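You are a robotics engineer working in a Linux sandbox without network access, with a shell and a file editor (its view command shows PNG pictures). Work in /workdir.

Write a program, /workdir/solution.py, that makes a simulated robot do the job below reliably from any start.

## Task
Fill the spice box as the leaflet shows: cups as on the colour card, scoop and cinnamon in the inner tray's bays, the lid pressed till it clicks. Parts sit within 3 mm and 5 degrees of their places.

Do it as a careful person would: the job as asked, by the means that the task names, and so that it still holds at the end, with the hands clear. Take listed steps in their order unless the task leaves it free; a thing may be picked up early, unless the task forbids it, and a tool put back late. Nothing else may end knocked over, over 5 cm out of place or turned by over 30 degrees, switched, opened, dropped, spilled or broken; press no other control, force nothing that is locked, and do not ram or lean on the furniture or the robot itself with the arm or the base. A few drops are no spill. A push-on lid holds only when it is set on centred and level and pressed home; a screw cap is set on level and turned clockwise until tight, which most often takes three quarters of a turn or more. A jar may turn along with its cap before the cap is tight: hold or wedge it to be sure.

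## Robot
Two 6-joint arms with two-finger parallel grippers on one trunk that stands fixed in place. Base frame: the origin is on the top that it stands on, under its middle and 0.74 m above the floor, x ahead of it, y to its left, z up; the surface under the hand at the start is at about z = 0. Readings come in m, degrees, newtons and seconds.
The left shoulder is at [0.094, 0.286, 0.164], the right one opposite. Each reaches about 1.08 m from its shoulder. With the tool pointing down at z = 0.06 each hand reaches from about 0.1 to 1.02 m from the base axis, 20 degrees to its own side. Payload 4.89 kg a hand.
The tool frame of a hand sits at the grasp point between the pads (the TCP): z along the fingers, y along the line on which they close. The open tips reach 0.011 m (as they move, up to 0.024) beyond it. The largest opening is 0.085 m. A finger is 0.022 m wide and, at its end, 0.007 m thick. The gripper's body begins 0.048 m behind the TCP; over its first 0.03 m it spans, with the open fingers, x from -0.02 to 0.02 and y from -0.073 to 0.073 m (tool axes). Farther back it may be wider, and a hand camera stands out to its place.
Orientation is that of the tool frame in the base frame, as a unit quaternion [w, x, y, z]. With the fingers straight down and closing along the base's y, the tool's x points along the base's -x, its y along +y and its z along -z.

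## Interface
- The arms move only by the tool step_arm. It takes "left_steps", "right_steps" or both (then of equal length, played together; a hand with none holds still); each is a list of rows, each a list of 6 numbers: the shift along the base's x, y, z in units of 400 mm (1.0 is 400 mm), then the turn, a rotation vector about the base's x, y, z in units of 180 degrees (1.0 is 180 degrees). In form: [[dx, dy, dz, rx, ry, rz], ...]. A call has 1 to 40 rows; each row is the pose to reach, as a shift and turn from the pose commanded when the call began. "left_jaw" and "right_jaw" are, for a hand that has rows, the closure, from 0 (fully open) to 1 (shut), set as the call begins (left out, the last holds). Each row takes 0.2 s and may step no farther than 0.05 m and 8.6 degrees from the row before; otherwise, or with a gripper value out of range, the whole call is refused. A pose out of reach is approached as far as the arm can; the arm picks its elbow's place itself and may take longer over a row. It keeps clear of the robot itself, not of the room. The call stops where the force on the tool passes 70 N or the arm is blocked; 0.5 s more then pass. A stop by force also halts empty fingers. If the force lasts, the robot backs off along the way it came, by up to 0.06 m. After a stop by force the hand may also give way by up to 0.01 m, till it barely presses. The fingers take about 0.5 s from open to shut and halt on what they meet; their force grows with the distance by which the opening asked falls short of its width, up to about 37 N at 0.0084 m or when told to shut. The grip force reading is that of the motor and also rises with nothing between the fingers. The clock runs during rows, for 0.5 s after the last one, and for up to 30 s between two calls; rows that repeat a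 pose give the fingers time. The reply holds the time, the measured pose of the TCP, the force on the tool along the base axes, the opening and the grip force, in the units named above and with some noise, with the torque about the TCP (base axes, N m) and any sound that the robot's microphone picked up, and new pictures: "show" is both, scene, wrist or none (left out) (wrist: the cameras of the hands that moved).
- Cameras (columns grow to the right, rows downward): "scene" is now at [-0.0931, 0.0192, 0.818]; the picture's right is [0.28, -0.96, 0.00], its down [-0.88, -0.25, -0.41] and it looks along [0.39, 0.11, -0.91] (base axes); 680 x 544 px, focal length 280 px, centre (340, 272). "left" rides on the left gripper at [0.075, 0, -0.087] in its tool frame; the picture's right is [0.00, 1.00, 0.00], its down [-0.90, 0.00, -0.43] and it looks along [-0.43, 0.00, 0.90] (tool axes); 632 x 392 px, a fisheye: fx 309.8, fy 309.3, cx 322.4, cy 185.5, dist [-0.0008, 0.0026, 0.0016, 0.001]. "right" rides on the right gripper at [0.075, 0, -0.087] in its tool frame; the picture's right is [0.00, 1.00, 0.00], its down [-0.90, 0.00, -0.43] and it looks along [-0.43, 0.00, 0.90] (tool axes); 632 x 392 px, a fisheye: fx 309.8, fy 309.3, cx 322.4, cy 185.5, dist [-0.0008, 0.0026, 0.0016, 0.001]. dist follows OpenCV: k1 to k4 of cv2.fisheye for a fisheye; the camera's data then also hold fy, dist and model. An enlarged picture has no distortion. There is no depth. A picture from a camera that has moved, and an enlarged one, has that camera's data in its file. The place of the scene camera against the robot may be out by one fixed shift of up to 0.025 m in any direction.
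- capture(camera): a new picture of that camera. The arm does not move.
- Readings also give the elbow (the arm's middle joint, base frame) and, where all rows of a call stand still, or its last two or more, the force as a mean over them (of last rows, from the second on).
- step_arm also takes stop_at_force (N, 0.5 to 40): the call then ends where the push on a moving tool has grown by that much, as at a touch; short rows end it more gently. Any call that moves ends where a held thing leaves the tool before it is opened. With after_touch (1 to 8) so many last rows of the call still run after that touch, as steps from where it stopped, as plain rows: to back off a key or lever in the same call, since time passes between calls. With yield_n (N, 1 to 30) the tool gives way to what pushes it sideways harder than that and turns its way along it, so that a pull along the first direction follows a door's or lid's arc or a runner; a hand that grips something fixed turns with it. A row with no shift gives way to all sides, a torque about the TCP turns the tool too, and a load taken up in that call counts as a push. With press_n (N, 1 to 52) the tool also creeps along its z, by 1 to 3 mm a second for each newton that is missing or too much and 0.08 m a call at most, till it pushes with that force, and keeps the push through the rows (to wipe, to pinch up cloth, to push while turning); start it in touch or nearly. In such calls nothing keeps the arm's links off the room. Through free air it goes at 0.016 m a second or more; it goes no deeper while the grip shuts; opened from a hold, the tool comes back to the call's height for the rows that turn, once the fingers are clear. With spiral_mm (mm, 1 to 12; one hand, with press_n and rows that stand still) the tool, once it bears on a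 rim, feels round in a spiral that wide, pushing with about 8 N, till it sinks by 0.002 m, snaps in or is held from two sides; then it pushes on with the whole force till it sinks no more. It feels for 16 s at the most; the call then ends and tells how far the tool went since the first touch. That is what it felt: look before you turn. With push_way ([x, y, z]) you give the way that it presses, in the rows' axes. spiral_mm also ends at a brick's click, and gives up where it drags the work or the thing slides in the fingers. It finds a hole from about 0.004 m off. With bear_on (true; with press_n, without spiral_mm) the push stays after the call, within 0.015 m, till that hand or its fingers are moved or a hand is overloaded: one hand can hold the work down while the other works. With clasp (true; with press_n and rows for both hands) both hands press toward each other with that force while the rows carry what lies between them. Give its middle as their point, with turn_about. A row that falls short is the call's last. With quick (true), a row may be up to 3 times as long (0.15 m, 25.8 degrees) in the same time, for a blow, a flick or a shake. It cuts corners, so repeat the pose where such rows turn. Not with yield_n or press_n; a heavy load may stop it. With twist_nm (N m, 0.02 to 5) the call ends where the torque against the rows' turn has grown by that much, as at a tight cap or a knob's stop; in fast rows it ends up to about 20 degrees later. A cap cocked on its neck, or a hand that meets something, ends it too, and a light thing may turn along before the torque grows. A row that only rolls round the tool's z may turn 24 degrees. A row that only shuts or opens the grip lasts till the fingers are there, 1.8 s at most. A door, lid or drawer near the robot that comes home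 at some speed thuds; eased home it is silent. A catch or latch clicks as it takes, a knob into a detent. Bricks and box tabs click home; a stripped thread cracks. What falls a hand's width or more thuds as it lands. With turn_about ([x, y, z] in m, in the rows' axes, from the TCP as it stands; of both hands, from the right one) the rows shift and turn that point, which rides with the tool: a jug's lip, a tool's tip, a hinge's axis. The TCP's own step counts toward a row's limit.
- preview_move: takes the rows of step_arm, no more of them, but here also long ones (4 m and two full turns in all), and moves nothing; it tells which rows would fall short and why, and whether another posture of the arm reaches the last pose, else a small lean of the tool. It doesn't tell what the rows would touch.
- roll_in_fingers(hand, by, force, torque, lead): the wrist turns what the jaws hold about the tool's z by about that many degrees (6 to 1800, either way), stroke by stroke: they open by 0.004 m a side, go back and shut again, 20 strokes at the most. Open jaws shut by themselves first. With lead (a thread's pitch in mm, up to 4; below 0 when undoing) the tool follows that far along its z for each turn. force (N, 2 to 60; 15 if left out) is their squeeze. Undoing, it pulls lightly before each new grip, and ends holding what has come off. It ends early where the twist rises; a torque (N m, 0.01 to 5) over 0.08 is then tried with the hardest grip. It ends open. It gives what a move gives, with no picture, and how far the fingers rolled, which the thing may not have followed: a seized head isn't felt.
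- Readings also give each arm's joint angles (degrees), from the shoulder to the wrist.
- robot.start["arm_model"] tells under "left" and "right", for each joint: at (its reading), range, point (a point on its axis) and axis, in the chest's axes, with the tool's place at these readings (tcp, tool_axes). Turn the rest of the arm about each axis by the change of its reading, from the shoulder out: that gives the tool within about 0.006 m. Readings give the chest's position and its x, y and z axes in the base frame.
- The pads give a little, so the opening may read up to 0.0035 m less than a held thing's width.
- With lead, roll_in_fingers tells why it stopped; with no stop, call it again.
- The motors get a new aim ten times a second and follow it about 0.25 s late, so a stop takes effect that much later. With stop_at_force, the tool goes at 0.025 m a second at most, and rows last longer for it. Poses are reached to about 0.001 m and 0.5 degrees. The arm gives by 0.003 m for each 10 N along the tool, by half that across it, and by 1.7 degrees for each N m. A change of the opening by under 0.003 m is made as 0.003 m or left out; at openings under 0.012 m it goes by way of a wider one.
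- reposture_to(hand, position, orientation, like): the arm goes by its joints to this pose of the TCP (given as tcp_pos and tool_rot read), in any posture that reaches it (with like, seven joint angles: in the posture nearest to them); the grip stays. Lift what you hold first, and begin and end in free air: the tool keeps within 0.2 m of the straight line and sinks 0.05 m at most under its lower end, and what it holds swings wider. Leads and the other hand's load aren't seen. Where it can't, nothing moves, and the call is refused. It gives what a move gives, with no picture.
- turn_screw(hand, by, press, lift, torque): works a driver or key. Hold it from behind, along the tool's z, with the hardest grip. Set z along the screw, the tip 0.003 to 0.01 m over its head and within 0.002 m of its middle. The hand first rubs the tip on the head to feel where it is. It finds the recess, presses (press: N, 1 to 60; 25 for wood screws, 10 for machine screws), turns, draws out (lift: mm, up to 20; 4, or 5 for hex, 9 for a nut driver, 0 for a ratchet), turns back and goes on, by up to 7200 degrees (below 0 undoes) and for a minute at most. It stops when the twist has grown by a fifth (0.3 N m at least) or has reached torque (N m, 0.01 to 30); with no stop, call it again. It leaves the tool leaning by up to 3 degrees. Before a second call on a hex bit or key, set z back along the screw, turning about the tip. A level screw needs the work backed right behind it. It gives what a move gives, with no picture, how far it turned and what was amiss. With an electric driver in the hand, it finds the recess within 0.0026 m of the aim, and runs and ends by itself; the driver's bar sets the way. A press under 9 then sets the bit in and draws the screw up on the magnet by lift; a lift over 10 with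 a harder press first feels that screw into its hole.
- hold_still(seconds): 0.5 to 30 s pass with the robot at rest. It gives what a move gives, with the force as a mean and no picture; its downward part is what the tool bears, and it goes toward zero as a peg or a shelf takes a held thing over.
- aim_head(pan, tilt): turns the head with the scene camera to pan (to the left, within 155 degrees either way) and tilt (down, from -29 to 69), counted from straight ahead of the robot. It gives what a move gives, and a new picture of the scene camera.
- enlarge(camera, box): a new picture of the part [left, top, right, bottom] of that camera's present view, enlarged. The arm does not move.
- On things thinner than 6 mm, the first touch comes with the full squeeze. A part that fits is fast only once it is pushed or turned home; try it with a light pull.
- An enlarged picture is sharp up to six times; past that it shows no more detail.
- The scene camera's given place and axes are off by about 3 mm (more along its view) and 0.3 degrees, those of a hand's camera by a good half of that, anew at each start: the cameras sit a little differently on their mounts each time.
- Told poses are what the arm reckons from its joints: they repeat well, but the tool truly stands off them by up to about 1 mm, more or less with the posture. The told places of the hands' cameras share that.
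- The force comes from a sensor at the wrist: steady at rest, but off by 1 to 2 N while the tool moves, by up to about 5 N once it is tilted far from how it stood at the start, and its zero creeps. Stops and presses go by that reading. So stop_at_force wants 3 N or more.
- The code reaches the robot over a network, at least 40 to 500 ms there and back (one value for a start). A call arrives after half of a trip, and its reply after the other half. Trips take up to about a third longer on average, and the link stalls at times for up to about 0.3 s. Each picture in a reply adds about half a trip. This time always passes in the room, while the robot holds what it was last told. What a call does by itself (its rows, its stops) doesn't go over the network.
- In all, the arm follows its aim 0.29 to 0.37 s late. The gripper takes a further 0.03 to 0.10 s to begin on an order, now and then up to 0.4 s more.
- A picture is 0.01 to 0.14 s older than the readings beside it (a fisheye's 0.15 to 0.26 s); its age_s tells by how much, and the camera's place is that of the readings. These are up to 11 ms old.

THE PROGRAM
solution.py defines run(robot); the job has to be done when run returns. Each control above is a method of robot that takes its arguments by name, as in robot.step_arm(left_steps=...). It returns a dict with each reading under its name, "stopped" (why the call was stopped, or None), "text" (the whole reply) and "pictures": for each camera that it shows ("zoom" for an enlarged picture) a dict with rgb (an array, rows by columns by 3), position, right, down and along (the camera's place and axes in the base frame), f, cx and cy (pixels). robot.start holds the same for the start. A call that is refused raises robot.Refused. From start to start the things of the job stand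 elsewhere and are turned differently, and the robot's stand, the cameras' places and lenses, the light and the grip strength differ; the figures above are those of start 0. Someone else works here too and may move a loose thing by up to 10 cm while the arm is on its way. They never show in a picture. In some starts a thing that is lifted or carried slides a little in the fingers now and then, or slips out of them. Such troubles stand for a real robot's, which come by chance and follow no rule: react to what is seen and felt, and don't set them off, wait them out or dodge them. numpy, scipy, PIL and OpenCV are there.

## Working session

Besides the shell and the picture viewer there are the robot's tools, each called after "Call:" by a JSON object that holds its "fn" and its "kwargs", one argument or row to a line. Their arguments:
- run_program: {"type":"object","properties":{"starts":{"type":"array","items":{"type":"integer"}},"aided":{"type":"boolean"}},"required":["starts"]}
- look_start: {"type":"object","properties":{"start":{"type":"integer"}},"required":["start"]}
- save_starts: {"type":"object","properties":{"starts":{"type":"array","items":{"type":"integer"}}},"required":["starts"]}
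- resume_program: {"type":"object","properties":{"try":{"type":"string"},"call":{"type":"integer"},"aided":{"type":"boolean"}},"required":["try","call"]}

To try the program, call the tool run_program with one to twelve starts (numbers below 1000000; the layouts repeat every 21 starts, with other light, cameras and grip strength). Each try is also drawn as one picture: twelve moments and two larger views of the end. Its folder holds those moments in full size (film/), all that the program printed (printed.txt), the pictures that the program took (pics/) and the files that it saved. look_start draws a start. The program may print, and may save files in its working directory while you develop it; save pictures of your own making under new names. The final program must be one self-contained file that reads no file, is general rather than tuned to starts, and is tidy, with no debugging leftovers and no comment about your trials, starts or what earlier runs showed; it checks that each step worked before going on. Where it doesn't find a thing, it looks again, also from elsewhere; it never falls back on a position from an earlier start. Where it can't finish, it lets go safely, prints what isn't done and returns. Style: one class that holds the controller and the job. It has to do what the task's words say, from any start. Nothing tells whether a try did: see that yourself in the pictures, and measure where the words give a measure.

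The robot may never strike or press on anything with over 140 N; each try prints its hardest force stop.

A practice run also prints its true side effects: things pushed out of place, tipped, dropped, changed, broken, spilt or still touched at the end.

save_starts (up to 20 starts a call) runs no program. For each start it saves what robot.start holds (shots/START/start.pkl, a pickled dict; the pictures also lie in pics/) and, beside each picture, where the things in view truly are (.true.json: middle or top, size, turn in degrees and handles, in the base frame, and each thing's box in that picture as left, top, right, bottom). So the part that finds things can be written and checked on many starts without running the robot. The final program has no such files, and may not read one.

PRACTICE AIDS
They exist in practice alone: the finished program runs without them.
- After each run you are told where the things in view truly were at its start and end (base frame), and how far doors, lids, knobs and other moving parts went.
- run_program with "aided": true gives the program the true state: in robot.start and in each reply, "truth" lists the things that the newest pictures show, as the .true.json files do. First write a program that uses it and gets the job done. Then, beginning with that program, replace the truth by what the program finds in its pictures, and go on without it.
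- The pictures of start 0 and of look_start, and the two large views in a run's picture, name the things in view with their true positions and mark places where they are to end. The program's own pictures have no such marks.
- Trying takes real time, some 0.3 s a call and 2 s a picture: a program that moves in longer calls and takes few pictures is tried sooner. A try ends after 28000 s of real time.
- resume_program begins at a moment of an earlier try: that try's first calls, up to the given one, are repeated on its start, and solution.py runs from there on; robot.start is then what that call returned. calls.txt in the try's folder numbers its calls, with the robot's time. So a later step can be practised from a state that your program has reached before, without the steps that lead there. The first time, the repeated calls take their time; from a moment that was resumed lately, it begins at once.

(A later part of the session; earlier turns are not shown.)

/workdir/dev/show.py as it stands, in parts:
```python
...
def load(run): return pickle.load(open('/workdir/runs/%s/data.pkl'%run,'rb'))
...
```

Call:
{"fn": "run_program", "kwargs": {
  "starts": [0,1,3,4,5,6,7,8,9,10,11,12],
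  "aided": true
}}

```text
start 0: the program ran to its end; ended at 327 s after 227 calls; force stops 0; side effects: none; picture: runs/019_start0/film.png
truly, at the start (base frame, m): spice box middle [0.273, 0.119, 0.037], turned -95.0 degrees; salt cup middle [0.455, 0.379, 0.019], turned 13.0 degrees; turmeric cup middle [0.439, 0.511, 0.019], turned 155.0 degrees; chilli cup middle [0.466, 0.179, 0.019], turned -10.0 degrees; cardamom cup middle [0.294, 0.419, 0.019], turned -36.0 degrees; mustard seed cup middle [0.466, 0.278, 0.019], turned 59.0 degrees; coriander cup middle [0.251, 0.31, 0.019], turned -68.0 degrees; cumin cup middle [0.111, 0.28, 0.019], turned 176.0 degrees; inner tray middle [0.175, -0.142, 0.014], turned 11.0 degrees; spice scoop middle [0.479, -0.249, 0.007], turned 157.0 degrees; cinnamon bundle middle [0.424, -0.153, 0.009], turned -165.0 degrees; spice box lid middle [0.473, 0.01, 0.02], turned -90.0 degrees; colour card middle [0.682, -0.035, 0.124], turned -90.0 degrees; spice box leaflet middle [0.662, 0.347, 0.133], turned -89.0 degrees
truly, at the end (base frame, m): spice box middle [0.273, 0.119, 0.037], turned -95.0 degrees; salt cup middle [0.274, 0.118, 0.023], turned 13.0 degrees; turmeric cup middle [0.215, 0.119, 0.023], turned 155.0 degrees; chilli cup middle [0.244, 0.067, 0.023], turned -26.0 degrees; cardamom cup middle [0.302, 0.066, 0.023], turned -80.0 degrees; mustard seed cup middle [0.466, 0.278, 0.019], turned 59.0 degrees; coriander cup middle [0.303, 0.169, 0.023], turned -143.0 degrees; cumin cup middle [0.244, 0.17, 0.023], turned 131.0 degrees; inner tray middle [0.175, -0.142, 0.014], turned 11.0 degrees; spice scoop middle [0.479, -0.249, 0.007], turned 157.0 degrees; cinnamon bundle middle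 [0.424, -0.153, 0.009], turned -165.0 degrees; spice box lid middle [0.473, 0.01, 0.02], turned -90.0 degrees
Stopped: no hand can get at the mustard. Not done: mustard, tray, cinnamon, scoop, lid.
END tries {'cardamom': 2, 'cumin': 2, 'coriander': 2, 'tray': 0, 'cinnamon': 0, 'scoop': 0, 'lid': 0}

start 1: the program ran to its end; ended at 340 s after 247 calls; force stops 0; side effects: none; picture: runs/019_start1/film.png
truly, at the start (base frame, m): spice box middle [0.146, 0.198, 0.037], turned -31.0 degrees; salt cup middle [0.359, 0.276, 0.019], turned 93.0 degrees; turmeric cup middle [0.345, 0.111, 0.019], turned 1.0 degrees; chilli cup middle [0.463, 0.123, 0.019], turned -93.0 degrees; cardamom cup middle [0.188, 0.574, 0.019], turned -144.0 degrees; mustard seed cup middle [0.244, 0.386, 0.019], turned -146.0 degrees; coriander cup middle [0.417, 0.411, 0.019], turned 98.0 degrees; cumin cup middle [0.402, 0.545, 0.019], turned 5.0 degrees; inner tray middle [0.216, -0.086, 0.014], turned 53.0 degrees; spice scoop middle [0.447, -0.227, 0.007], turned -93.0 degrees; cinnamon bundle middle [0.24, -0.274, 0.009], turned -57.0 degrees; spice box lid middle [0.458, -0.038, 0.02], turned -90.0 degrees; spice box leaflet middle [0.639, 0.289, 0.133], turned -88.0 degrees; colour card middle [0.677, -0.161, 0.124], turned -90.0 degrees
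truly, at the end (base frame, m): spice box middle [0.146, 0.198, 0.037], turned -31.0 degrees; salt cup middle [0.148, 0.197, 0.023], turned 93.0 degrees; turmeric cup middle [0.088, 0.198, 0.023], turned -27.0 degrees; chilli cup middle [0.117, 0.146, 0.023], turned -123.0 degrees; cardamom cup middle [0.177, 0.147, 0.023], turned -158.0 degrees; mustard seed cup middle [0.244, 0.386, 0.019], turned -146.0 degrees; coriander cup middle [0.417, 0.411, 0.019], turned 98.0 degrees; cumin cup middle [0.114, 0.247, 0.023], turned 50.0 degrees; inner tray middle [0.216, -0.086, 0.014], turned 53.0 degrees; spice scoop middle [0.447, -0.227, 0.007], turned -93.0 degrees; cinnamon bundle middle [0.24, -0.274, 0.009], turned -57.0 degrees; spice box lid middle [0.458, -0.038, 0.02], turned -90.0 degrees; colour card middle [0.677, -0.161, 0.124], turned -90.0 degrees
Stopped: no hand can get at the cumin. Not done: cumin, coriander, mustard, tray, cinnamon, scoop, lid.
END tries {'salt': 3, 'cardamom': 2, 'cumin': 3, 'coriander': 0, 'mustard': 0, 'tray': 0, 'cinnamon': 0, 'scoop': 0, 'lid': 0}

start 3: the program ran to its end; ended at 650 s after 410 calls; force stops 0; side effects: none; picture: runs/019_start3/film.png
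truly, at the start (base frame, m): spice box middle [0.286, 0.109, 0.037], turned -88.0 degrees; salt cup middle [0.372, 0.453, 0.019], turned 177.0 degrees; turmeric cup middle [0.218, 0.413, 0.019], turned 118.0 degrees; chilli cup middle [0.478, 0.461, 0.019], turned 154.0 degrees; cardamom cup middle [0.475, 0.188, 0.019], turned 65.0 degrees; mustard seed cup middle [0.442, 0.327, 0.019], turned -73.0 degrees; coriander cup middle [0.242, 0.309, 0.019], turned 54.0 degrees; cumin cup middle [0.126, 0.27, 0.019], turned -46.0 degrees; inner tray middle [0.167, -0.106, 0.014], turned -85.0 degrees; spice scoop middle [0.093, -0.267, 0.007], turned 4.0 degrees; cinnamon bundle middle [0.374, -0.291, 0.009], turned -83.0 degrees; spice box lid middle [0.455, -0.119, 0.02], turned -91.0 degrees; colour card middle [0.682, -0.085, 0.124], turned -90.0 degrees; spice box leaflet middle [0.649, 0.342, 0.133], turned -92.0 degrees
truly, at the end (base frame, m): spice box middle [0.286, 0.109, 0.037], turned -88.0 degrees; salt cup middle [0.287, 0.108, 0.023], turned 176.0 degrees; turmeric cup middle [0.227, 0.108, 0.023], turned 119.0 degrees; chilli cup middle [0.258, 0.057, 0.023], turned 153.0 degrees; cardamom cup middle [0.316, 0.057, 0.023], turned 34.0 degrees; mustard seed cup middle [0.346, 0.108, 0.023], turned -73.0 degrees; coriander cup middle [0.316, 0.16, 0.023], turned -7.0 degrees; cumin cup middle [0.258, 0.159, 0.023], turned -32.0 degrees; inner tray middle [0.287, 0.108, 0.056], turned -90.0 degrees; spice scoop middle [0.093, -0.267, 0.007], turned 4.0 degrees; cinnamon bundle middle [0.329, 0.108, 0.054], turned -90.0 degrees; spice box lid middle [0.455, -0.119, 0.02], turned -91.0 degrees
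Stopped: the box cannot be found. Not done: salt, cardamom, chilli, turmeric, cumin, coriander, mustard, tray, cinnamon, scoop, lid.
END tries {'salt': 2, 'turmeric': 2, 'cumin': 2, 'coriander': 2, 'scoop': 0, 'lid': 0}

start 4: the program ran to its end; ended at 742 s after 478 calls; force stops 0; side effects: none; picture: runs/019_start4/film.png
truly, at the start (base frame, m): spice box middle [0.298, 0.1, 0.037], turned -90.0 degrees; salt cup middle [0.294, 0.276, 0.019], turned 70.0 degrees; turmeric cup middle [0.257, 0.591, 0.019], turned -16.0 degrees; chilli cup middle [0.421, 0.422, 0.019], turned -140.0 degrees; cardamom cup middle [0.445, 0.283, 0.019], turned -105.0 degrees; mustard seed cup middle [0.31, 0.434, 0.019], turned -102.0 degrees; coriander cup middle [0.196, 0.332, 0.019], turned 116.0 degrees; cumin cup middle [0.143, 0.199, 0.019], turned 125.0 degrees; inner tray middle [0.206, -0.146, 0.014], turned 175.0 degrees; spice scoop middle [0.251, -0.312, 0.007], turned 100.0 degrees; cinnamon bundle middle [0.515, -0.26, 0.009], turned -24.0 degrees; spice box lid middle [0.447, -0.089, 0.02], turned -94.0 degrees; colour card middle [0.682, -0.085, 0.124], turned -90.0 degrees; spice box leaflet middle [0.644, 0.299, 0.133], turned -85.0 degrees
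truly, at the end (base frame, m): spice box middle [0.298, 0.1, 0.037], turned -90.0 degrees; salt cup middle [0.299, 0.099, 0.023], turned 70.0 degrees; turmeric cup middle [0.239, 0.101, 0.023], turned -30.0 degrees; chilli cup middle [0.268, 0.047, 0.023], turned 115.0 degrees; cardamom cup middle [0.328, 0.048, 0.023], turned -105.0 degrees; mustard seed cup middle [0.358, 0.1, 0.023], turned -101.0 degrees; coriander cup middle [0.326, 0.151, 0.023], turned 71.0 degrees; cumin cup middle [0.268, 0.15, 0.023], turned 140.0 degrees; inner tray middle [0.299, 0.1, 0.056], turned -90.0 degrees; spice scoop middle [0.251, -0.312, 0.007], turned 100.0 degrees; cinnamon bundle middle [0.342, 0.1, 0.054], turned 92.0 degrees; spice box lid middle [0.447, -0.089, 0.02], turned -94.0 degrees
Stopped: the box cannot be found. Not done: salt, cardamom, chilli, turmeric, cumin, coriander, mustard, tray, cinnamon, scoop, lid.
END tries {'salt': 3, 'cardamom': 2, 'coriander': 2, 'cinnamon': 3, 'lid': 0}

start 5: the program ran to its end; ended at 426 s after 266 calls; force stops 0; side effects: none; picture: runs/019_start5/film.png
truly, at the start (base frame, m): spice box middle [0.298, 0.05, 0.037], turned -90.0 degrees; salt cup middle [0.078, 0.087, 0.019], turned -34.0 degrees; turmeric cup middle [0.251, 0.278, 0.019], turned 90.0 degrees; chilli cup middle [0.435, 0.359, 0.019], turned 65.0 degrees; cardamom cup middle [0.09, 0.213, 0.019], turned 92.0 degrees; mustard seed cup middle [0.344, 0.46, 0.019], turned 124.0 degrees; coriander cup middle [0.37, 0.24, 0.019], turned 155.0 degrees; cumin cup middle [0.444, 0.058, 0.019], turned -3.0 degrees; inner tray middle [0.275, -0.192, 0.014], turned -89.0 degrees; spice scoop middle [0.246, -0.389, 0.007], turned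 -149.0 degrees; cinnamon bundle middle [0.129, -0.055, 0.009], turned 149.0 degrees; spice box lid middle [0.473, -0.09, 0.02], turned -90.0 degrees; spice box leaflet middle [0.611, 0.341, 0.133], turned -84.0 degrees; colour card middle [0.678, -0.037, 0.124], turned -90.0 degrees
truly, at the end (base frame, m): spice box middle [0.298, 0.05, 0.037], turned -90.0 degrees; salt cup middle [0.3, 0.049, 0.023], turned -34.0 degrees; turmeric cup middle [0.239, 0.051, 0.023], turned 120.0 degrees; chilli cup middle [0.269, -0.003, 0.023], turned 20.0 degrees; cardamom cup middle [0.328, -0.002, 0.023], turned 108.0 degrees; mustard seed cup middle [0.357, 0.046, 0.023], turned 123.0 degrees; coriander cup middle [0.328, 0.101, 0.023], turned 140.0 degrees; cumin cup middle [0.268, 0.102, 0.023], turned -48.0 degrees; inner tray middle [0.275, -0.192, 0.014], turned -89.0 degrees; spice scoop middle [0.246, -0.389, 0.007], turned -149.0 degrees; cinnamon bundle middle [0.129, -0.055, 0.009], turned 149.0 degrees; spice box lid middle [0.473, -0.09, 0.02], turned -90.0 degrees
Stopped: no hand can get at the mustard. Not done: mustard, tray, cinnamon, scoop, lid.
END tries {'salt': 2, 'cardamom': 4, 'mustard': 2, 'tray': 0, 'cinnamon': 0, 'scoop': 0, 'lid': 0}

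start 6: the program ran to its end; ended at 582 s after 334 calls; force stops 0; side effects: none; picture: runs/019_start6/film.png
truly, at the start (base frame, m): spice box middle [0.273, -0.001, 0.037], turned -93.0 degrees; salt cup middle [0.453, 0.292, 0.019], turned 112.0 degrees; turmeric cup middle [0.361, 0.268, 0.019], turned -160.0 degrees; chilli cup middle [0.244, 0.205, 0.019], turned -100.0 degrees; cardamom cup middle [0.484, 0.372, 0.019], turned -1.0 degrees; mustard seed cup middle [0.399, 0.411, 0.019], turned 0.0 degrees; coriander cup middle [0.265, 0.305, 0.019], turned -87.0 degrees; cumin cup middle [0.451, 0.143, 0.019], turned 43.0 degrees; inner tray middle [0.206, -0.224, 0.014], turned 89.0 degrees; spice scoop middle [0.235, -0.348, 0.007], turned 3.0 degrees; cinnamon bundle middle [0.481, -0.385, 0.009], turned 13.0 degrees; spice box lid middle [0.473, -0.14, 0.02], turned -90.0 degrees; spice box leaflet middle [0.655, 0.204, 0.133], turned -88.0 degrees; colour card middle [0.682, -0.185, 0.124], turned -90.0 degrees
truly, at the end (base frame, m): spice box middle [0.273, 0.0, 0.037], turned -93.0 degrees; salt cup middle [0.274, -0.001, 0.023], turned 112.0 degrees; turmeric cup middle [0.215, 0.0, 0.023], turned -144.0 degrees; chilli cup middle [0.243, -0.053, 0.023], turned -115.0 degrees; cardamom cup middle [0.303, -0.052, 0.023], turned -31.0 degrees; mustard seed cup middle [0.332, -0.002, 0.023], turned 0.0 degrees; coriander cup middle [0.303, 0.051, 0.023], turned -86.0 degrees; cumin cup middle [0.243, 0.051, 0.023], turned 28.0 degrees; inner tray middle [0.273, 0.001, 0.056], turned 90.0 degrees; spice scoop middle [0.232, 0.001, 0.052], turned -90.0 degrees; cinnamon bundle middle [0.315, 0.002, 0.054], turned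 90.0 degrees; spice box lid middle [0.273, 0.0, 0.082], turned -90.0 degrees; colour card middle [0.682, -0.185, 0.124], turned -90.0 degrees
The spice box is filled and its lid has clicked shut.
END tries {'salt': 2, 'coriander': 2, 'lid': 2}

start 7: the program ran to its end; ended at 269 s after 173 calls; force stops 0; side effects: none; picture: runs/019_start7/film.png
truly, at the start (base frame, m): spice box middle [0.222, 0.11, 0.037], turned 174.0 degrees; salt cup middle [0.44, 0.535, 0.019], turned -162.0 degrees; turmeric cup middle [0.344, 0.559, 0.019], turned 97.0 degrees; chilli cup middle [0.454, 0.426, 0.019], turned -149.0 degrees; cardamom cup middle [0.261, 0.449, 0.019], turned 42.0 degrees; mustard seed cup middle [0.125, 0.263, 0.019], turned 8.0 degrees; coriander cup middle [0.343, 0.287, 0.019], turned -58.0 degrees; cumin cup middle [0.199, 0.348, 0.019], turned -81.0 degrees; inner tray middle [0.459, -0.257, 0.014], turned -101.0 degrees; spice scoop middle [0.191, -0.171, 0.007], turned -35.0 degrees; cinnamon bundle middle [0.175, -0.064, 0.009], turned 122.0 degrees; spice box lid middle [0.453, -0.016, 0.02], turned -99.0 degrees; colour card middle [0.682, -0.035, 0.124], turned -90.0 degrees; spice box leaflet middle [0.662, 0.356, 0.133], turned -90.0 degrees
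truly, at the end (base frame, m): spice box middle [0.222, 0.11, 0.037], turned 174.0 degrees; salt cup middle [0.223, 0.109, 0.023], turned 168.0 degrees; turmeric cup middle [0.164, 0.111, 0.023], turned 97.0 degrees; chilli cup middle [0.193, 0.058, 0.023], turned -179.0 degrees; cardamom cup middle [0.252, 0.059, 0.023], turned 57.0 degrees; mustard seed cup middle [0.125, 0.263, 0.019], turned 8.0 degrees; coriander cup middle [0.343, 0.287, 0.019], turned -58.0 degrees; cumin cup middle [0.199, 0.348, 0.019], turned -81.0 degrees; inner tray middle [0.459, -0.257, 0.014], turned -101.0 degrees; spice scoop middle [0.191, -0.171, 0.007], turned -35.0 degrees; cinnamon bundle middle [0.175, -0.064, 0.009], turned 122.0 degrees; spice box lid middle [0.453, -0.016, 0.02], turned -99.0 degrees
Stopped: no hand can get at the cumin. Not done: cumin, coriander, mustard, tray, cinnamon, scoop, lid.
END tries {'cardamom': 3, 'coriander': 0, 'mustard': 0, 'tray': 0, 'cinnamon': 0, 'scoop': 0, 'lid': 0}

start 8: the program ran to its end; ended at 276 s after 185 calls; force stops 0; side effects: none; picture: runs/019_start8/film.png
truly, at the start (base frame, m): spice box middle [0.204, 0.045, 0.037], turned 84.0 degrees; salt cup middle [0.276, 0.202, 0.019], turned 176.0 degrees; turmeric cup middle [0.416, 0.473, 0.019], turned 67.0 degrees; chilli cup middle [0.332, 0.348, 0.019], turned -125.0 degrees; cardamom cup middle [0.197, 0.374, 0.019], turned 39.0 degrees; mustard seed cup middle [0.45, 0.143, 0.019], turned 154.0 degrees; coriander cup middle [0.111, 0.215, 0.019], turned 50.0 degrees; cumin cup middle [0.456, 0.302, 0.019], turned 17.0 degrees; inner tray middle [0.201, -0.209, 0.014], turned -13.0 degrees; spice scoop middle [0.185, -0.391, 0.007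], turned 49.0 degrees; cinnamon bundle middle [0.471, -0.331, 0.009], turned 61.0 degrees; spice box lid middle [0.446, -0.113, 0.02], turned -91.0 degrees; colour card middle [0.682, -0.085, 0.124], turned -90.0 degrees; spice box leaflet middle [0.64, 0.291, 0.133], turned -86.0 degrees
truly, at the end (base frame, m): spice box middle [0.204, 0.045, 0.037], turned 84.0 degrees; salt cup middle [0.205, 0.043, 0.023], turned 176.0 degrees; turmeric cup middle [0.144, 0.044, 0.023], turned -38.0 degrees; chilli cup middle [0.175, -0.008, 0.023], turned 131.0 degrees; cardamom cup middle [0.234, -0.007, 0.023], turned 69.0 degrees; mustard seed cup middle [0.45, 0.143, 0.019], turned 154.0 degrees; coriander cup middle [0.111, 0.215, 0.019], turned 50.0 degrees; cumin cup middle [0.172, 0.093, 0.023], turned 17.0 degrees; inner tray middle [0.201, -0.209, 0.014], turned -13.0 degrees; spice scoop middle [0.185, -0.391, 0.007], turned 49.0 degrees; cinnamon bundle middle [0.471, -0.331, 0.009], turned 61.0 degrees; spice box lid middle [0.446, -0.113, 0.02], turned -91.0 degrees
Stopped: no hand can get at the cumin. Not done: cumin, coriander, mustard, tray, cinnamon, scoop, lid.
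END tries {'cardamom': 2, 'cumin': 3, 'coriander': 0, 'mustard': 0, 'tray': 0, 'cinnamon': 0, 'scoop': 0, 'lid': 0}

start 9: the program ran to its end; ended at 313 s after 205 calls; force stops 0; side effects: none; picture: runs/019_start9/film.png
truly, at the start (base frame, m): spice box middle [0.226, 0.012, 0.037], turned -102.0 degrees; salt cup middle [0.407, 0.093, 0.019], turned 133.0 degrees; chilli cup middle [0.097, 0.238, 0.019], turned -8.0 degrees; cardamom cup middle [0.312, 0.187, 0.019], turned 176.0 degrees; mustard seed cup middle [0.28, 0.446, 0.019], turned 65.0 degrees; coriander cup middle [0.382, 0.497, 0.019], turned -134.0 degrees; cumin cup middle [0.223, 0.217, 0.019], turned -69.0 degrees; inner tray middle [0.072, -0.239, 0.014], turned -149.0 degrees; spice scoop middle [0.278, -0.46, 0.007], turned 96.0 degrees; cinnamon bundle middle [0.399, -0.391, 0.009], turned 29.0 degrees; spice box lid middle [0.423, -0.14, 0.02], turned -90.0 degrees; colour card middle [0.632, -0.185, 0.124], turned -90.0 degrees; spice box leaflet middle [0.607, 0.244, 0.133], turned -89.0 degrees
truly, at the end (base frame, m): spice box middle [0.226, 0.012, 0.037], turned -102.0 degrees; salt cup middle [0.227, 0.011, 0.023], turned 133.0 degrees; turmeric cup middle [0.167, 0.012, 0.023], turned 47.0 degrees; chilli cup middle [0.196, -0.04, 0.023], turned -38.0 degrees; cardamom cup middle [0.255, -0.04, 0.023], turned 176.0 degrees; mustard seed cup middle [0.28, 0.446, 0.019], turned 65.0 degrees; coriander cup middle [0.254, 0.066, 0.023], turned -104.0 degrees; cumin cup middle [0.197, 0.063, 0.023], turned -69.0 degrees; inner tray middle [0.072, -0.239, 0.014], turned -149.0 degrees; spice scoop middle [0.278, -0.46, 0.007], turned 96.0 degrees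; cinnamon bundle middle [0.399, -0.391, 0.009], turned 29.0 degrees; spice box lid middle [0.423, -0.14, 0.02], turned -90.0 degrees; colour card middle [0.632, -0.185, 0.124], turned -90.0 degrees
Stopped: no hand can get at the coriander. Not done: coriander, mustard, tray, cinnamon, scoop, lid.
END tries {'chilli': 2, 'turmeric': 2, 'coriander': 2, 'mustard': 0, 'tray': 0, 'cinnamon': 0, 'scoop': 0, 'lid': 0}

start 10: the program ran to its end; ended at 494 s after 405 calls; force stops 2, the hardest at 70 N; side effects: none; picture: runs/019_start10/film.png
truly, at the start (base frame, m): spice box middle [0.19, 0.021, 0.037], turned 76.0 degrees; salt cup middle [0.311, 0.38, 0.019], turned 27.0 degrees; turmeric cup middle [0.481, 0.429, 0.019], turned 76.0 degrees; chilli cup middle [0.416, 0.154, 0.019], turned -83.0 degrees; cardamom cup middle [0.198, 0.242, 0.019], turned -176.0 degrees; mustard seed cup middle [0.382, 0.063, 0.019], turned -154.0 degrees; coriander cup middle [0.323, 0.265, 0.019], turned -153.0 degrees; cumin cup middle [0.085, 0.211, 0.019], turned -140.0 degrees; inner tray middle [0.219, -0.214, 0.014], turned 92.0 degrees; spice scoop middle [0.509, -0.323, 0.007], turned -109.0 degrees; cinnamon bundle middle [0.288, -0.507, 0.009], turned 148.0 degrees; spice box lid middle [0.457, -0.145, 0.02], turned -92.0 degrees; spice box leaflet middle [0.653, 0.227, 0.133], turned -92.0 degrees; colour card middle [0.682, -0.185, 0.124], turned -90.0 degrees
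truly, at the end (base frame, m): spice box middle [0.19, 0.021, 0.037], turned 76.0 degrees; salt cup middle [0.192, 0.021, 0.023], turned -3.0 degrees; turmeric cup middle [0.131, 0.02, 0.023], turned 31.0 degrees; chilli cup middle [0.16, -0.031, 0.023], turned -98.0 degrees; cardamom cup middle [0.219, -0.031, 0.023], turned -176.0 degrees; mustard seed cup middle [0.249, 0.021, 0.023], turned -139.0 degrees; coriander cup middle [0.218, 0.071, 0.023], turned -167.0 degrees; cumin cup middle [0.16, 0.071, 0.023], turned -124.0 degrees; inner tray middle [0.191, 0.022, 0.056], turned 90.0 degrees; spice scoop middle [0.509, -0.323, 0.007], turned -109.0 degrees; cinnamon bundle middle [0.286, -0.509, 0.009], turned 145.0 degrees; spice box lid middle [0.457, -0.145, 0.02], turned -92.0 degrees; colour card middle [0.682, -0.185, 0.124], turned -90.0 degrees
Stopped: the cinnamon will not go to its place. Not done: cinnamon, scoop, lid.
END tries {'cardamom': 2, 'cumin': 2, 'cinnamon': 10, 'scoop': 0, 'lid': 0}

start 11: the program ran to its end; ended at 154 s after 101 calls; force stops 0; side effects: none; picture: runs/019_start11/film.png
truly, at the start (base frame, m): spice box middle [0.298, 0.1, 0.037], turned -90.0 degrees; salt cup middle [0.082, 0.116, 0.019], turned 159.0 degrees; turmeric cup middle [0.206, 0.41, 0.019], turned -106.0 degrees; chilli cup middle [0.38, 0.398, 0.019], turned 104.0 degrees; cardamom cup middle [0.481, 0.392, 0.019], turned 171.0 degrees; mustard seed cup middle [0.441, 0.5, 0.019], turned -95.0 degrees; coriander cup middle [0.073, 0.221, 0.019], turned 88.0 degrees; cumin cup middle [0.412, 0.272, 0.019], turned -127.0 degrees; inner tray middle [0.222, -0.14, 0.014], turned -79.0 degrees; spice scoop middle [0.173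, -0.319, 0.007], turned -178.0 degrees; cinnamon bundle middle [0.322, -0.296, 0.009], turned -3.0 degrees; spice box lid middle [0.473, -0.04, 0.02], turned -90.0 degrees; spice box leaflet middle [0.661, 0.362, 0.133], turned -86.0 degrees; colour card middle [0.682, -0.085, 0.124], turned -90.0 degrees
truly, at the end (base frame, m): spice box middle [0.298, 0.1, 0.037], turned -90.0 degrees; salt cup middle [0.082, 0.116, 0.019], turned 159.0 degrees; turmeric cup middle [0.206, 0.41, 0.019], turned -106.0 degrees; chilli cup middle [0.38, 0.398, 0.019], turned 104.0 degrees; cardamom cup middle [0.481, 0.392, 0.019], turned 171.0 degrees; mustard seed cup middle [0.441, 0.5, 0.019], turned -95.0 degrees; coriander cup middle [0.073, 0.221, 0.019], turned 88.0 degrees; cumin cup middle [0.412, 0.272, 0.019], turned -127.0 degrees; inner tray middle [0.222, -0.14, 0.014], turned -79.0 degrees; spice scoop middle [0.173, -0.319, 0.007], turned -178.0 degrees; cinnamon bundle middle [0.322, -0.296, 0.009], turned -3.0 degrees; spice box lid middle [0.473, -0.04, 0.02], turned -90.0 degrees
Stopped: the cumin cannot be found. Not done: salt, cardamom, chilli, turmeric, cumin, coriander, mustard, tray, cinnamon, scoop, lid.
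END tries {'salt': 0, 'cardamom': 0, 'chilli': 0, 'turmeric': 0, 'cumin': 0, 'coriander': 0, 'mustard': 0, 'tray': 0, 'cinnamon': 0, 'scoop': 0, 'lid': 0}

start 12: the program ran to its end; ended at 641 s after 453 calls; force stops 0; side effects: none; picture: runs/019_start12/film.png
truly, at the start (base frame, m): spice box middle [0.292, 0.077, 0.037], turned -88.0 degrees; salt cup middle [0.484, 0.256, 0.019], turned 39.0 degrees; turmeric cup middle [0.377, 0.347, 0.019], turned 79.0 degrees; chilli cup middle [0.391, 0.229, 0.019], turned -100.0 degrees; cardamom cup middle [0.478, 0.486, 0.019], turned 0.0 degrees; mustard seed cup middle [0.236, 0.551, 0.019], turned 13.0 degrees; coriander cup middle [0.287, 0.412, 0.019], turned 110.0 degrees; cumin cup middle [0.077, 0.14, 0.019], turned 8.0 degrees; inner tray middle [0.161, -0.127, 0.014], turned -2.0 degrees; spice scoop middle [0.306, -0.224, 0.007], turned -137.0 degrees; cinnamon bundle middle [0.21, -0.279, 0.009], turned -41.0 degrees; spice box lid middle [0.473, -0.04, 0.02], turned -90.0 degrees; colour card middle [0.682, -0.085, 0.124], turned -90.0 degrees; spice box leaflet middle [0.662, 0.311, 0.133], turned -88.0 degrees
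truly, at the end (base frame, m): spice box middle [0.292, 0.077, 0.037], turned -88.0 degrees; salt cup middle [0.292, 0.076, 0.023], turned 39.0 degrees; turmeric cup middle [0.233, 0.078, 0.023], turned 79.0 degrees; chilli cup middle [0.261, 0.025, 0.023], turned -116.0 degrees; cardamom cup middle [0.32, 0.025, 0.023], turned -60.0 degrees; mustard seed cup middle [0.352, 0.077, 0.023], turned 13.0 degrees; coriander cup middle [0.322, 0.128, 0.023], turned 110.0 degrees; cumin cup middle [0.263, 0.129, 0.023], turned 23.0 degrees; inner tray middle [0.293, 0.077, 0.056], turned 90.0 degrees; spice scoop middle [0.141, 0.039, 0.007], turned -92.0 degrees; cinnamon bundle middle [0.335, 0.076, 0.054], turned 91.0 degrees; spice box lid middle [0.473, -0.04, 0.02], turned -90.0 degrees
Stopped: the box cannot be found. Not done: salt, cardamom, chilli, turmeric, cumin, coriander, mustard, tray, cinnamon, scoop, lid.
END tries {'coriander': 2, 'mustard': 2, 'cinnamon': 2, 'scoop': 2, 'lid': 0}
```

```bash
cd /workdir; sed -n '/PICK cinnamon/,$p' runs/019_start10/log.txt | cut -c1-190 | head -24; grep -h "STOP" runs/019_start10/log.txt | grep -v "changed by as much"; echo; grep JUMP runs/019*/log.txt | cut -c1-170; grep -c "SET ASIDE" runs/019*/log.txt; grep "SHORT\|REFUSED" runs/019*/log.txt | cut -c1-150
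```

```text
 266  348.3 PICK cinnamon right w 0.02 [0.2887 -0.5106 0.0320 -32 5]
 268  353.9   fit #81 pick cinnamon [0.2889 -0.5082 0.0000 148 0] q 0.91 d(1.8 1.5 0.0 -0.2 0.0 -0.0) err(0.9 -1.2 0.0 0.0deg) col 0.6
 272  360.2   fit #82 pick cinnamon [0.2888 -0.5089 0.0000 147 -0] q 0.95 d(-0.1 -0.7 0.0 -1.0 -0.0 -0.0) err(0.8 -0.9 0.0 -0.9deg) col 1.6
 273  362.6   picked False w 0.0287 dz 3.4
 273  362.6 LOCATE cinnamon
 278  366.7   fit #84 find cinnamon [0.2887 -0.5091 0.0001 148 0] q 1.00 d(0.3 -0.0 0.1 0.1 0.0 0.0) err(0.7 -1.1 0.1 -0.3deg) col 0.5
 279  366.7   preview right hand would fall short: row 4, 5 (row 4: the arm would meet the robot's body; short by 0.01 m and 0.0 degrees; no clear postu
 281  366.7 PICK cinnamon right w 0.02 [0.2887 -0.5091 0.0311 -32 0]
 283  370.0   fit #85 pick cinnamon [0.2883 -0.5087 0.0001 147 0] q 0.93 d(-0.3 0.3 0.1 -0.5 0.0 -0.0) err(0.3 -0.7 0.1 -0.8deg) col 0.9
 287  376.3   fit #86 pick cinnamon [0.2884 -0.5090 0.0001 148 -0] q 0.95 d(0.1 -0.3 0.1 0.5 -0.0 0.0) err(1.4 -0.0 0.1 0.7deg) col 1.8
 288  379.0   picked False w 0.0287 dz 3.1
 288  379.0 LOCATE cinnamon
 293  383.3   fit #88 find cinnamon [0.2881 -0.5095 0.0001 147 0] q 0.98 d(0.5 0.0 0.1 0.0 0.0 0.0) err(1.1 -0.5 0.1 -0.0deg) col 0.5
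 294  383.3   preview right hand would fall short: row 4, 5 (row 4: the arm would meet the robot's body; short by 0.011 m and 0.0 degrees; no clear post
 295  383.3   preview right hand would fall short: row 2 (row 2: the arm would meet the robot's body; short by 0.003 m and 0.0 degrees; no clear posture
 296  383.3   preview right hand would fall short: row 4, 5 (row 4: the arm would meet the robot's body; short by 0.012 m and 0.0 degrees; no clear post
 297  383.3   preview right hand would fall short: row 4, 5 (row 4: the arm would meet the robot's body; short by 0.006 m and 0.0 degrees; no clear post
 299  383.3 PICK cinnamon right w 0.02 [0.2896 -0.5105 0.0320 -33 5]
 301  386.9   fit #89 pick cinnamon [0.2880 -0.5094 0.0001 147 -0] q 0.93 d(-0.1 0.1 0.1 0.0 -0.0 -0.0) err(1.0 -0.4 0.1 0.0deg) col 0.7
 304  391.2   STOP stopped in row 1 (right hand): the force on the tool passed its limit at 70 [0.2903, -0.5114, 0.0356] [1.0, -0.7, 4.9] 0.0129
 305  392.4   fit #90 pick cinnamon [0.2883 -0.5099 0.0000 146 -0] q 0.95 d(0.2 -0.6 0.0 -1.0 -0.0 -0.0) err(1.3 -0.9 0.0 -1.0deg) col 1.5
 306  395.3   picked False w 0.0284 dz 7.0
 306  395.3 LOCATE cinnamon
 311  399.4   fit #92 find cinnamon [0.2890 -0.5097 0.0001 146 0] q 0.98 d(0.5 -0.1 0.1 0.1 0.0 0.0) err(1.0 -0.7 0.1 -0.6deg) col 0.4
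 304  391.2   STOP stopped in row 1 (right hand): the force on the tool passed its limit at 70 [0.2903, -0.5114, 0.0356] [1.0, -0.7, 4.9] 0.0129
 397  484.0   STOP stopped in row 1 (right hand): the force on the tool passed its limit at 70 [0.2888, -0.5111, 0.0336] [0.2, -0.8, 0.1] 0.0145

runs/019_start8/log.txt: 158  225.9   JUMP cumin cup [0.456, 0.302, 0.019] 17.0 -> [0.449, 0.362, 0.019] 17.0 tilt 0
runs/019_start8/log.txt: 159  231.0   JUMP cumin cup [0.449, 0.362, 0.019] 17.0 -> [0.446, 0.391, 0.019] 17.0 tilt 0
runs/019_start0/log.txt:0
runs/019_start1/log.txt:1
runs/019_start10/log.txt:0
runs/019_start11/log.txt:0
runs/019_start12/log.txt:1
runs/019_start3/log.txt:1
runs/019_start4/log.txt:0
runs/019_start5/log.txt:0
runs/019_start6/log.txt:0
runs/019_start7/log.txt:0
runs/019_start8/log.txt:0
runs/019_start9/log.txt:0
runs/019_start6/log.txt: 333  578.4   SHORT [0.2743 0.0000 0.1700 63 0] [0.2741 -0.0012 0.1547 63 0]
```

```bash
cd /workdir; cat > dev/recs.py <<'E'
import pickle,glob,sys,numpy as np
np.set_printoptions(precision=1,suppress=True,linewidth=200)
R=[dict(r,run=p.split('/')[-2]) for g in sys.argv[1:] for p in sorted(glob.glob('/workdir/runs/'+g+'/rec.pkl')) for r in pickle.load(open(p,'rb')) if 'seen' in r and r['target'][2]>0]
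def hf(r,v): a=np.radians(r['yaw']); return np.array([v[0]*np.cos(a)+v[1]*np.sin(a),-v[0]*np.sin(a)+v[1]*np.cos(a)])
C=[r for r in R if r['w']==.03]
for r in R:
    r['fin']=hf(r,((r['end']-r['tbox2'])-(r['target']-r['box']))[:2]*1e3); r['boxerr']=hf(r,(r['box']-r['tbox'])[:2]*1e3); r['track']=hf(r,(r['at']-r['leave'])[:2]*1e3)
def st(n,a): a=np.array(a); print('%-22s mean'%n,a.mean(0),'sd',a.std(0),'max',np.abs(a).max(0))
print(len(C),'cup placements, hand frame')
st('seen-held-boxerr',[(r['seen']-r['held'][:3])[:2]-r['boxerr'] for r in C]); st('boxerr',[r['boxerr'] for r in C]); st('seen',[r['seen'] for r in C]); st('tilt held',[r['held'][3:] for r in C])
st('down-held',[r['down']-r['held'] for r in C]); st('open-down',[r['open']-r['down'] for r in C]); st('track',[r['track'] for r in C]); st('final',[r['fin'] for r in C])
for r in R:
    if np.hypot(*r['fin'])>2.0 or r['w']!=.03: print(r['run'],r['name'],r['hand'],r['w'],'yaw %.0f'%r['yaw'],'fin',r['fin'],'seen',r['seen'],'held',r['held'],'down',r['down'],'open',r['open'],'trk',r['track'],'box',r['boxerr'],'F',r['F'])
E
python dev/recs.py '019*'
```

```text
78 cup placements, hand frame
seen-held-boxerr       mean [-0.7 -0.2] sd [0.7 0.6] max [2.3 3. ]
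boxerr                 mean [-0.1 -0.1] sd [0.8 0.7] max [1.7 1.6]
seen                   mean [ -0.5  -0.2 -49.4] sd [0.7 0.6 0.5] max [ 2.1  2.1 51. ]
tilt held              mean [0.9] sd [0.6] max [2.]
down-held              mean [ 0.  -0.1  0.3 -0.4] sd [0.5 0.5 0.5 0.5] max [1.2 1.2 1.4 2. ]
open-down              mean [ 0.1  0.1  0.4 -0.5] sd [0.2 1.4 0.5 0.6] max [1.  4.9 2.2 2. ]
track                  mean [0.1 0. ] sd [0.4 0.4] max [0.8 0.8]
final                  mean [0.4 0.3] sd [0.9 1.5] max [2.3 4.6]
019_start1 salt left 0.03 yaw -75 fin [-0.6  2.4] seen [  0.4  -2.1 -49.6] held [ -0.2   1.  -49.9   1. ] down [ -0.3   0.3 -49.8   1. ] open [ -0.3   0.4 -49.7   0. ] trk [ 0.4 -0. ] box [-0.1 -0.1] F [-0.6, 0.2, 3.4]
019_start1 salt left 0.03 yaw -75 fin [1.1 1.8] seen [  0.1  -0.9 -49.2] held [  1.6   0.  -49.5   1. ] down [  1.7   0.4 -49.5   0. ] open [  1.7   0.4 -49.4   0. ] trk [0.3 0.6] box [-0.3 -0.2] F [-0.3, -0.6, 1.5]
019_start1 cardamom left 0.03 yaw -60 fin [0.  2.2] seen [ -0.   -0.7 -49.1] held [  1.3  -0.1 -49.9   1. ] down [  1.1  -0.3 -49.1   0. ] open [  1.   -0.3 -49.1   0. ] trk [0.3 0.5] box [-0.4  0.6] F [-1.1, -0.2, 1.1]
019_start1 cumin right 0.03 yaw 120 fin [-1.1  3.1] seen [  0.4  -0.  -49. ] held [  0.5   0.5 -49.7   1. ] down [ -0.    0.6 -49.2   2. ] open [ -0.1   4.2 -48.4   0. ] trk [ 0.5 -0.5] box [-0.5 -0.2] F [-0.3, -0.6, 2.6]
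019_start10 tray right 0.021 yaw 58 fin [ 1.4 -0.2] seen [ -0.2  -0.9 -34.8] held [  1.   -0.1 -35.2   0. ] down [  0.9   0.1 -35.3   0. ] open [  1.    0.1 -34.2   0. ] trk [ 0.4 -0.1] box [ 0.1 -1.1] F [0.3, -0.9, 1.0]
019_start12 tray left 0.021 yaw 2 fin [ 0.8 -0.1] seen [  0.    1.  -35.2] held [  1.1   0.2 -36.5   0. ] down [  1.1   0.4 -35.8   0. ] open [  1.4   0.4 -35.    0. ] trk [ 0.4 -0.4] box [-0.7  0.6] F [0.5, 0.0, 2.7]
019_start12 cinnamon right 0.072 yaw 180 fin [8.7 4.6] seen [ -0.7  -0.1 -24.5] held [ -1.7   0.4 -24.    0. ] down [ -1.9  -0.1 -24.3   0. ] open [ -1.8  -0.1 -23.4   0. ] trk [-0.1 -0.2] box [5. 2.] F [0.4, 0.8, 1.9]
019_start12 cinnamon right 0.072 yaw -0 fin [-0.4 -0.4] seen [ -1.4   0.8 -22.5] held [ -0.2   0.4 -22.9   0. ] down [  0.5   0.4 -22.6   0. ] open [  0.5  -0.6 -22.6   0. ] trk [-0.3 -0. ] box [-1.   0.9] F [-0.4, 0.9, 0.3]
019_start12 scoop right 0.012 yaw 90 fin [ 3.6 -6.5] seen [  1.7   3.4 -31.3] held [  4.4  -0.3 -31.8   0. ] down [  3.6  -0.  -31.1   0. ] open [  3.7  -0.  -31.1   0. ] trk [0.1 0.1] box [ 1.2 -1.5] F [-0.1, 1.1, 0.1]
019_start3 salt left 0.03 yaw 0 fin [1.6 3.1] seen [ -1.3   0.  -48.4] held [  1.   -0.5 -49.4   1. ] down [  1.2  -0.8 -48.9   0. ] open [  1.2   3.  -48.2   0. ] trk [ 0.3 -0.2] box [-0.5  0.2] F [-0.3, -0.2, 2.8]
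019_start3 tray left 0.021 yaw -65 fin [1.2 0.1] seen [ -0.6  -0.5 -35.4] held [  1.4  -0.  -36.6   0. ] down [  1.1   0.  -35.8   0. ] open [  1.2   0.1 -34.8   0. ] trk [-0.2  0.1] box [-0.3 -0.1] F [0.1, 0.1, 1.3]
019_start4 salt left 0.03 yaw -60 fin [2.2 1. ] seen [ -0.5  -0.6 -49.2] held [  0.9  -0.1 -49.5   0. ] down [  1.2  -0.1 -49.9   0. ] open [  1.2  -0.1 -49.9   0. ] trk [0.2 0.5] box [ 0.8 -0.3] F [0.2, -0.1, 0.4]
019_start4 salt left 0.03 yaw -60 fin [ 1.5 -4.6] seen [ -1.8  -0.  -49. ] held [ -0.5   0.1 -49.6   1. ] down [ -0.9   0.3 -49.1   0. ] open [ -0.1  -4.7 -48.8   0. ] trk [-0.4  0.4] box [ 0.8 -0.3] F [-0.1, -0.3, 2.5]
019_start4 cardamom left 0.03 yaw -60 fin [1.3 1.7] seen [ -0.4  -0.4 -48.9] held [  1.    0.1 -50.    0. ] down [  0.5  -0.3 -49.5   0. ] open [  0.6   1.8 -48.6   0. ] trk [ 0.2 -0.3] box [ 0.6 -0.5] F [-0.7, -0.2, 3.2]
019_start4 tray left 0.021 yaw 5 fin [ 0.6 -0. ] seen [ -0.8  -0.7 -35. ] held [  0.3   0.4 -36.3   1. ] down [  1.    0.3 -35.1   0. ] open [  1.    0.3 -35.1   0. ] trk [-0.7  0. ] box [ 0.1 -1.4] F [-0.1, -0.2, -0.7]
019_start4 cinnamon left 0.072 yaw -0 fin [ 1.  -0.2] seen [ -2.   -0.8 -21.8] held [ -0.7   0.1 -22.2   0. ] down [ -0.4  -0.1 -21.9   0. ] open [ -0.4  -0.1 -21.9   0. ] trk [0.1 0.2] box [-0.1 -1.4] F [-0.3, 0.2, 0.2]
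019_start4 cinnamon left 0.072 yaw 1 fin [ 1.3 -0. ] seen [ -1.9  -1.  -22.3] held [  0.2  -0.2 -22.3   0. ] down [  0.4  -0.1 -22.3   0. ] open [  0.4  -0.1 -22.2   0. ] trk [-0.3  0. ] box [-0.1 -1.3] F [0.2, 0.4, 0.5]
019_start4 cinnamon left 0.072 yaw 0 fin [ 1.3 -0.3] seen [ -2.3  -1.  -21.7] held [  0.4   0.5 -22.1   0. ] down [ -0.7  -0.2 -22.1   0. ] open [ -0.7  -0.2 -22.    0. ] trk [0.1 0.3] box [ 0.1 -1.4] F [0.0, 0.3, 0.2]
019_start5 salt left 0.03 yaw -135 fin [1.1 2.5] seen [ -0.1  -0.5 -49.5] held [  0.2  -0.8 -50.1   1. ] down [  0.5  -0.2 -49.8   0. ] open [  0.6   1.4 -48.6   0. ] trk [0.7 0.2] box [0.3 1. ] F [-0.9, 0.1, 2.3]
019_start5 salt left 0.03 yaw -60 fin [2. 1.] seen [ -1.2  -1.3 -49. ] held [ -0.7  -0.  -50.2   1. ] down [ -1.1   0.5 -49.1   1. ] open [ -0.7   0.5 -48.8   0. ] trk [ 0.2 -0.1] box [ 1.4 -0.4] F [0.5, -1.0, 1.9]
019_start5 cardamom left 0.03 yaw -60 fin [1.2 4. ] seen [  0.1  -0.6 -48.9] held [  0.5   0.5 -50.5   2. ] down [ -0.    0.4 -49.4   1. ] open [  0.2   4.  -48.5   0. ] trk [0.5 0.2] box [ 1.2 -0.5] F [1.1, -0.6, 2.7]
019_start5 cardamom left 0.03 yaw -60 fin [1.  2.2] seen [  0.4  -0.4 -49. ] held [  0.3   0.6 -49.5   1. ] down [  0.3   0.2 -49.4   1. ] open [  0.1   1.7 -48.5   0. ] trk [0.6 0.6] box [ 1.  -0.3] F [-0.4, -0.7, 2.3]
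019_start5 mustard left 0.03 yaw -0 fin [ 0.1 -4.2] seen [ -0.   -1.  -48.8] held [  0.6   0.4 -49.3   0. ] down [ -0.1   0.2 -48.9   0. ] open [  0.1  -3.9 -48.5   0. ] trk [-0.3 -0.2] box [ 0.6 -1.4] F [-0.7, 0.2, 1.5]
019_start6 cumin left 0.03 yaw -60 fin [-2.3 -0.9] seen [  0.1   0.2 -49.2] held [  1.    0.3 -50.1   2. ] down [  0.3  -0.3 -48.9   0. ] open [  0.3  -0.2 -48.8   0. ] trk [-0.3 -0.2] box [-1.1 -0.5] F [-0.5, 0.3, 3.4]
019_start6 tray right 0.021 yaw 61 fin [1.1 0.7] seen [ -0.2   0.2 -34.5] held [  0.6  -0.  -35.5   0. ] down [  0.7  -0.4 -34.7   0. ] open [  0.8  -0.5 -34.6   0. ] trk [0.2 0.3] box [-0.3  0.6] F [-0.1, -0.9, 2.9]
019_start6 cinnamon right 0.072 yaw -0 fin [-0.   0.4] seen [ -0.9  -0.5 -21.4] held [  0.6  -0.5 -21.4   0. ] down [  0.5  -0.2 -22.    0. ] open [  0.5  -0.3 -22.    0. ] trk [-0.5  0.4] box [-0.6 -0.3] F [-0.2, -1.9, 1.7]
019_start6 scoop right 0.012 yaw -90 fin [0.1 1.1] seen [ -9.5  -1.2 -31.6] held [ -9.9  -0.1 -32.3   0. ] down [ -9.2  -0.5 -32.    0. ] open [ -9.2  -0.5 -32.    0. ] trk [ 0. -0.] box [-0.2  0.3] F [0.4, -0.2, 1.1]
019_start6 lid right 0.028 yaw 45 fin [ 0.7 -0.7] seen [ -0.3   0.  -44.9] held [ -0.1  -0.4 -45.6   1. ] down [  1.1   0.1 -45.1   0. ] open [  1.1   0.1 -45.    0. ] trk [ 0.3 -0.3] box [0.1 0.2] F [-0.8, -1.8, 0.8]
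019_start7 cardamom left 0.03 yaw -60 fin [-0.3  4.2] seen [ -0.4  -0.1 -48.5] held [ -0.1  -0.6 -49.2   1. ] down [ -0.    0.1 -48.9   1. ] open [ -0.1   3.8 -48.5   0. ] trk [-0.1 -0.1] box [-0.1  0.3] F [-0.6, 0.6, 2.6]
019_start8 salt left 0.03 yaw -60 fin [ 2.  -0.6] seen [ -0.8  -0.7 -49.8] held [ -0.2   0.7 -50.    1. ] down [  0.4  -0.1 -49.    0. ] open [  0.4  -0.1 -48.9   0. ] trk [ 0.4 -0. ] box [ 0.8 -1. ] F [0.3, 0.3, 0.6]
019_start8 cumin left 0.03 yaw -60 fin [ 0.7 -3.7] seen [ -0.5  -0.8 -48.9] held [  0.    1.  -49.4   1. ] down [  0.2   1.  -49.1   1. ] open [  0.7  -2.6 -48.3   0. ] trk [ 0.7 -0. ] box [ 0.2 -0.8] F [0.7, -0.6, 2.2]
019_start9 coriander left 0.03 yaw 60 fin [1.4 2.7] seen [ -0.9  -0.3 -49.2] held [  0.5  -0.4 -49.9   2. ] down [  0.3  -0.6 -49.4   1. ] open [  0.5   2.7 -48.4   0. ] trk [ 0.3 -0.6] box [0.1 0.5] F [1.2, 0.3, 3.6]
```

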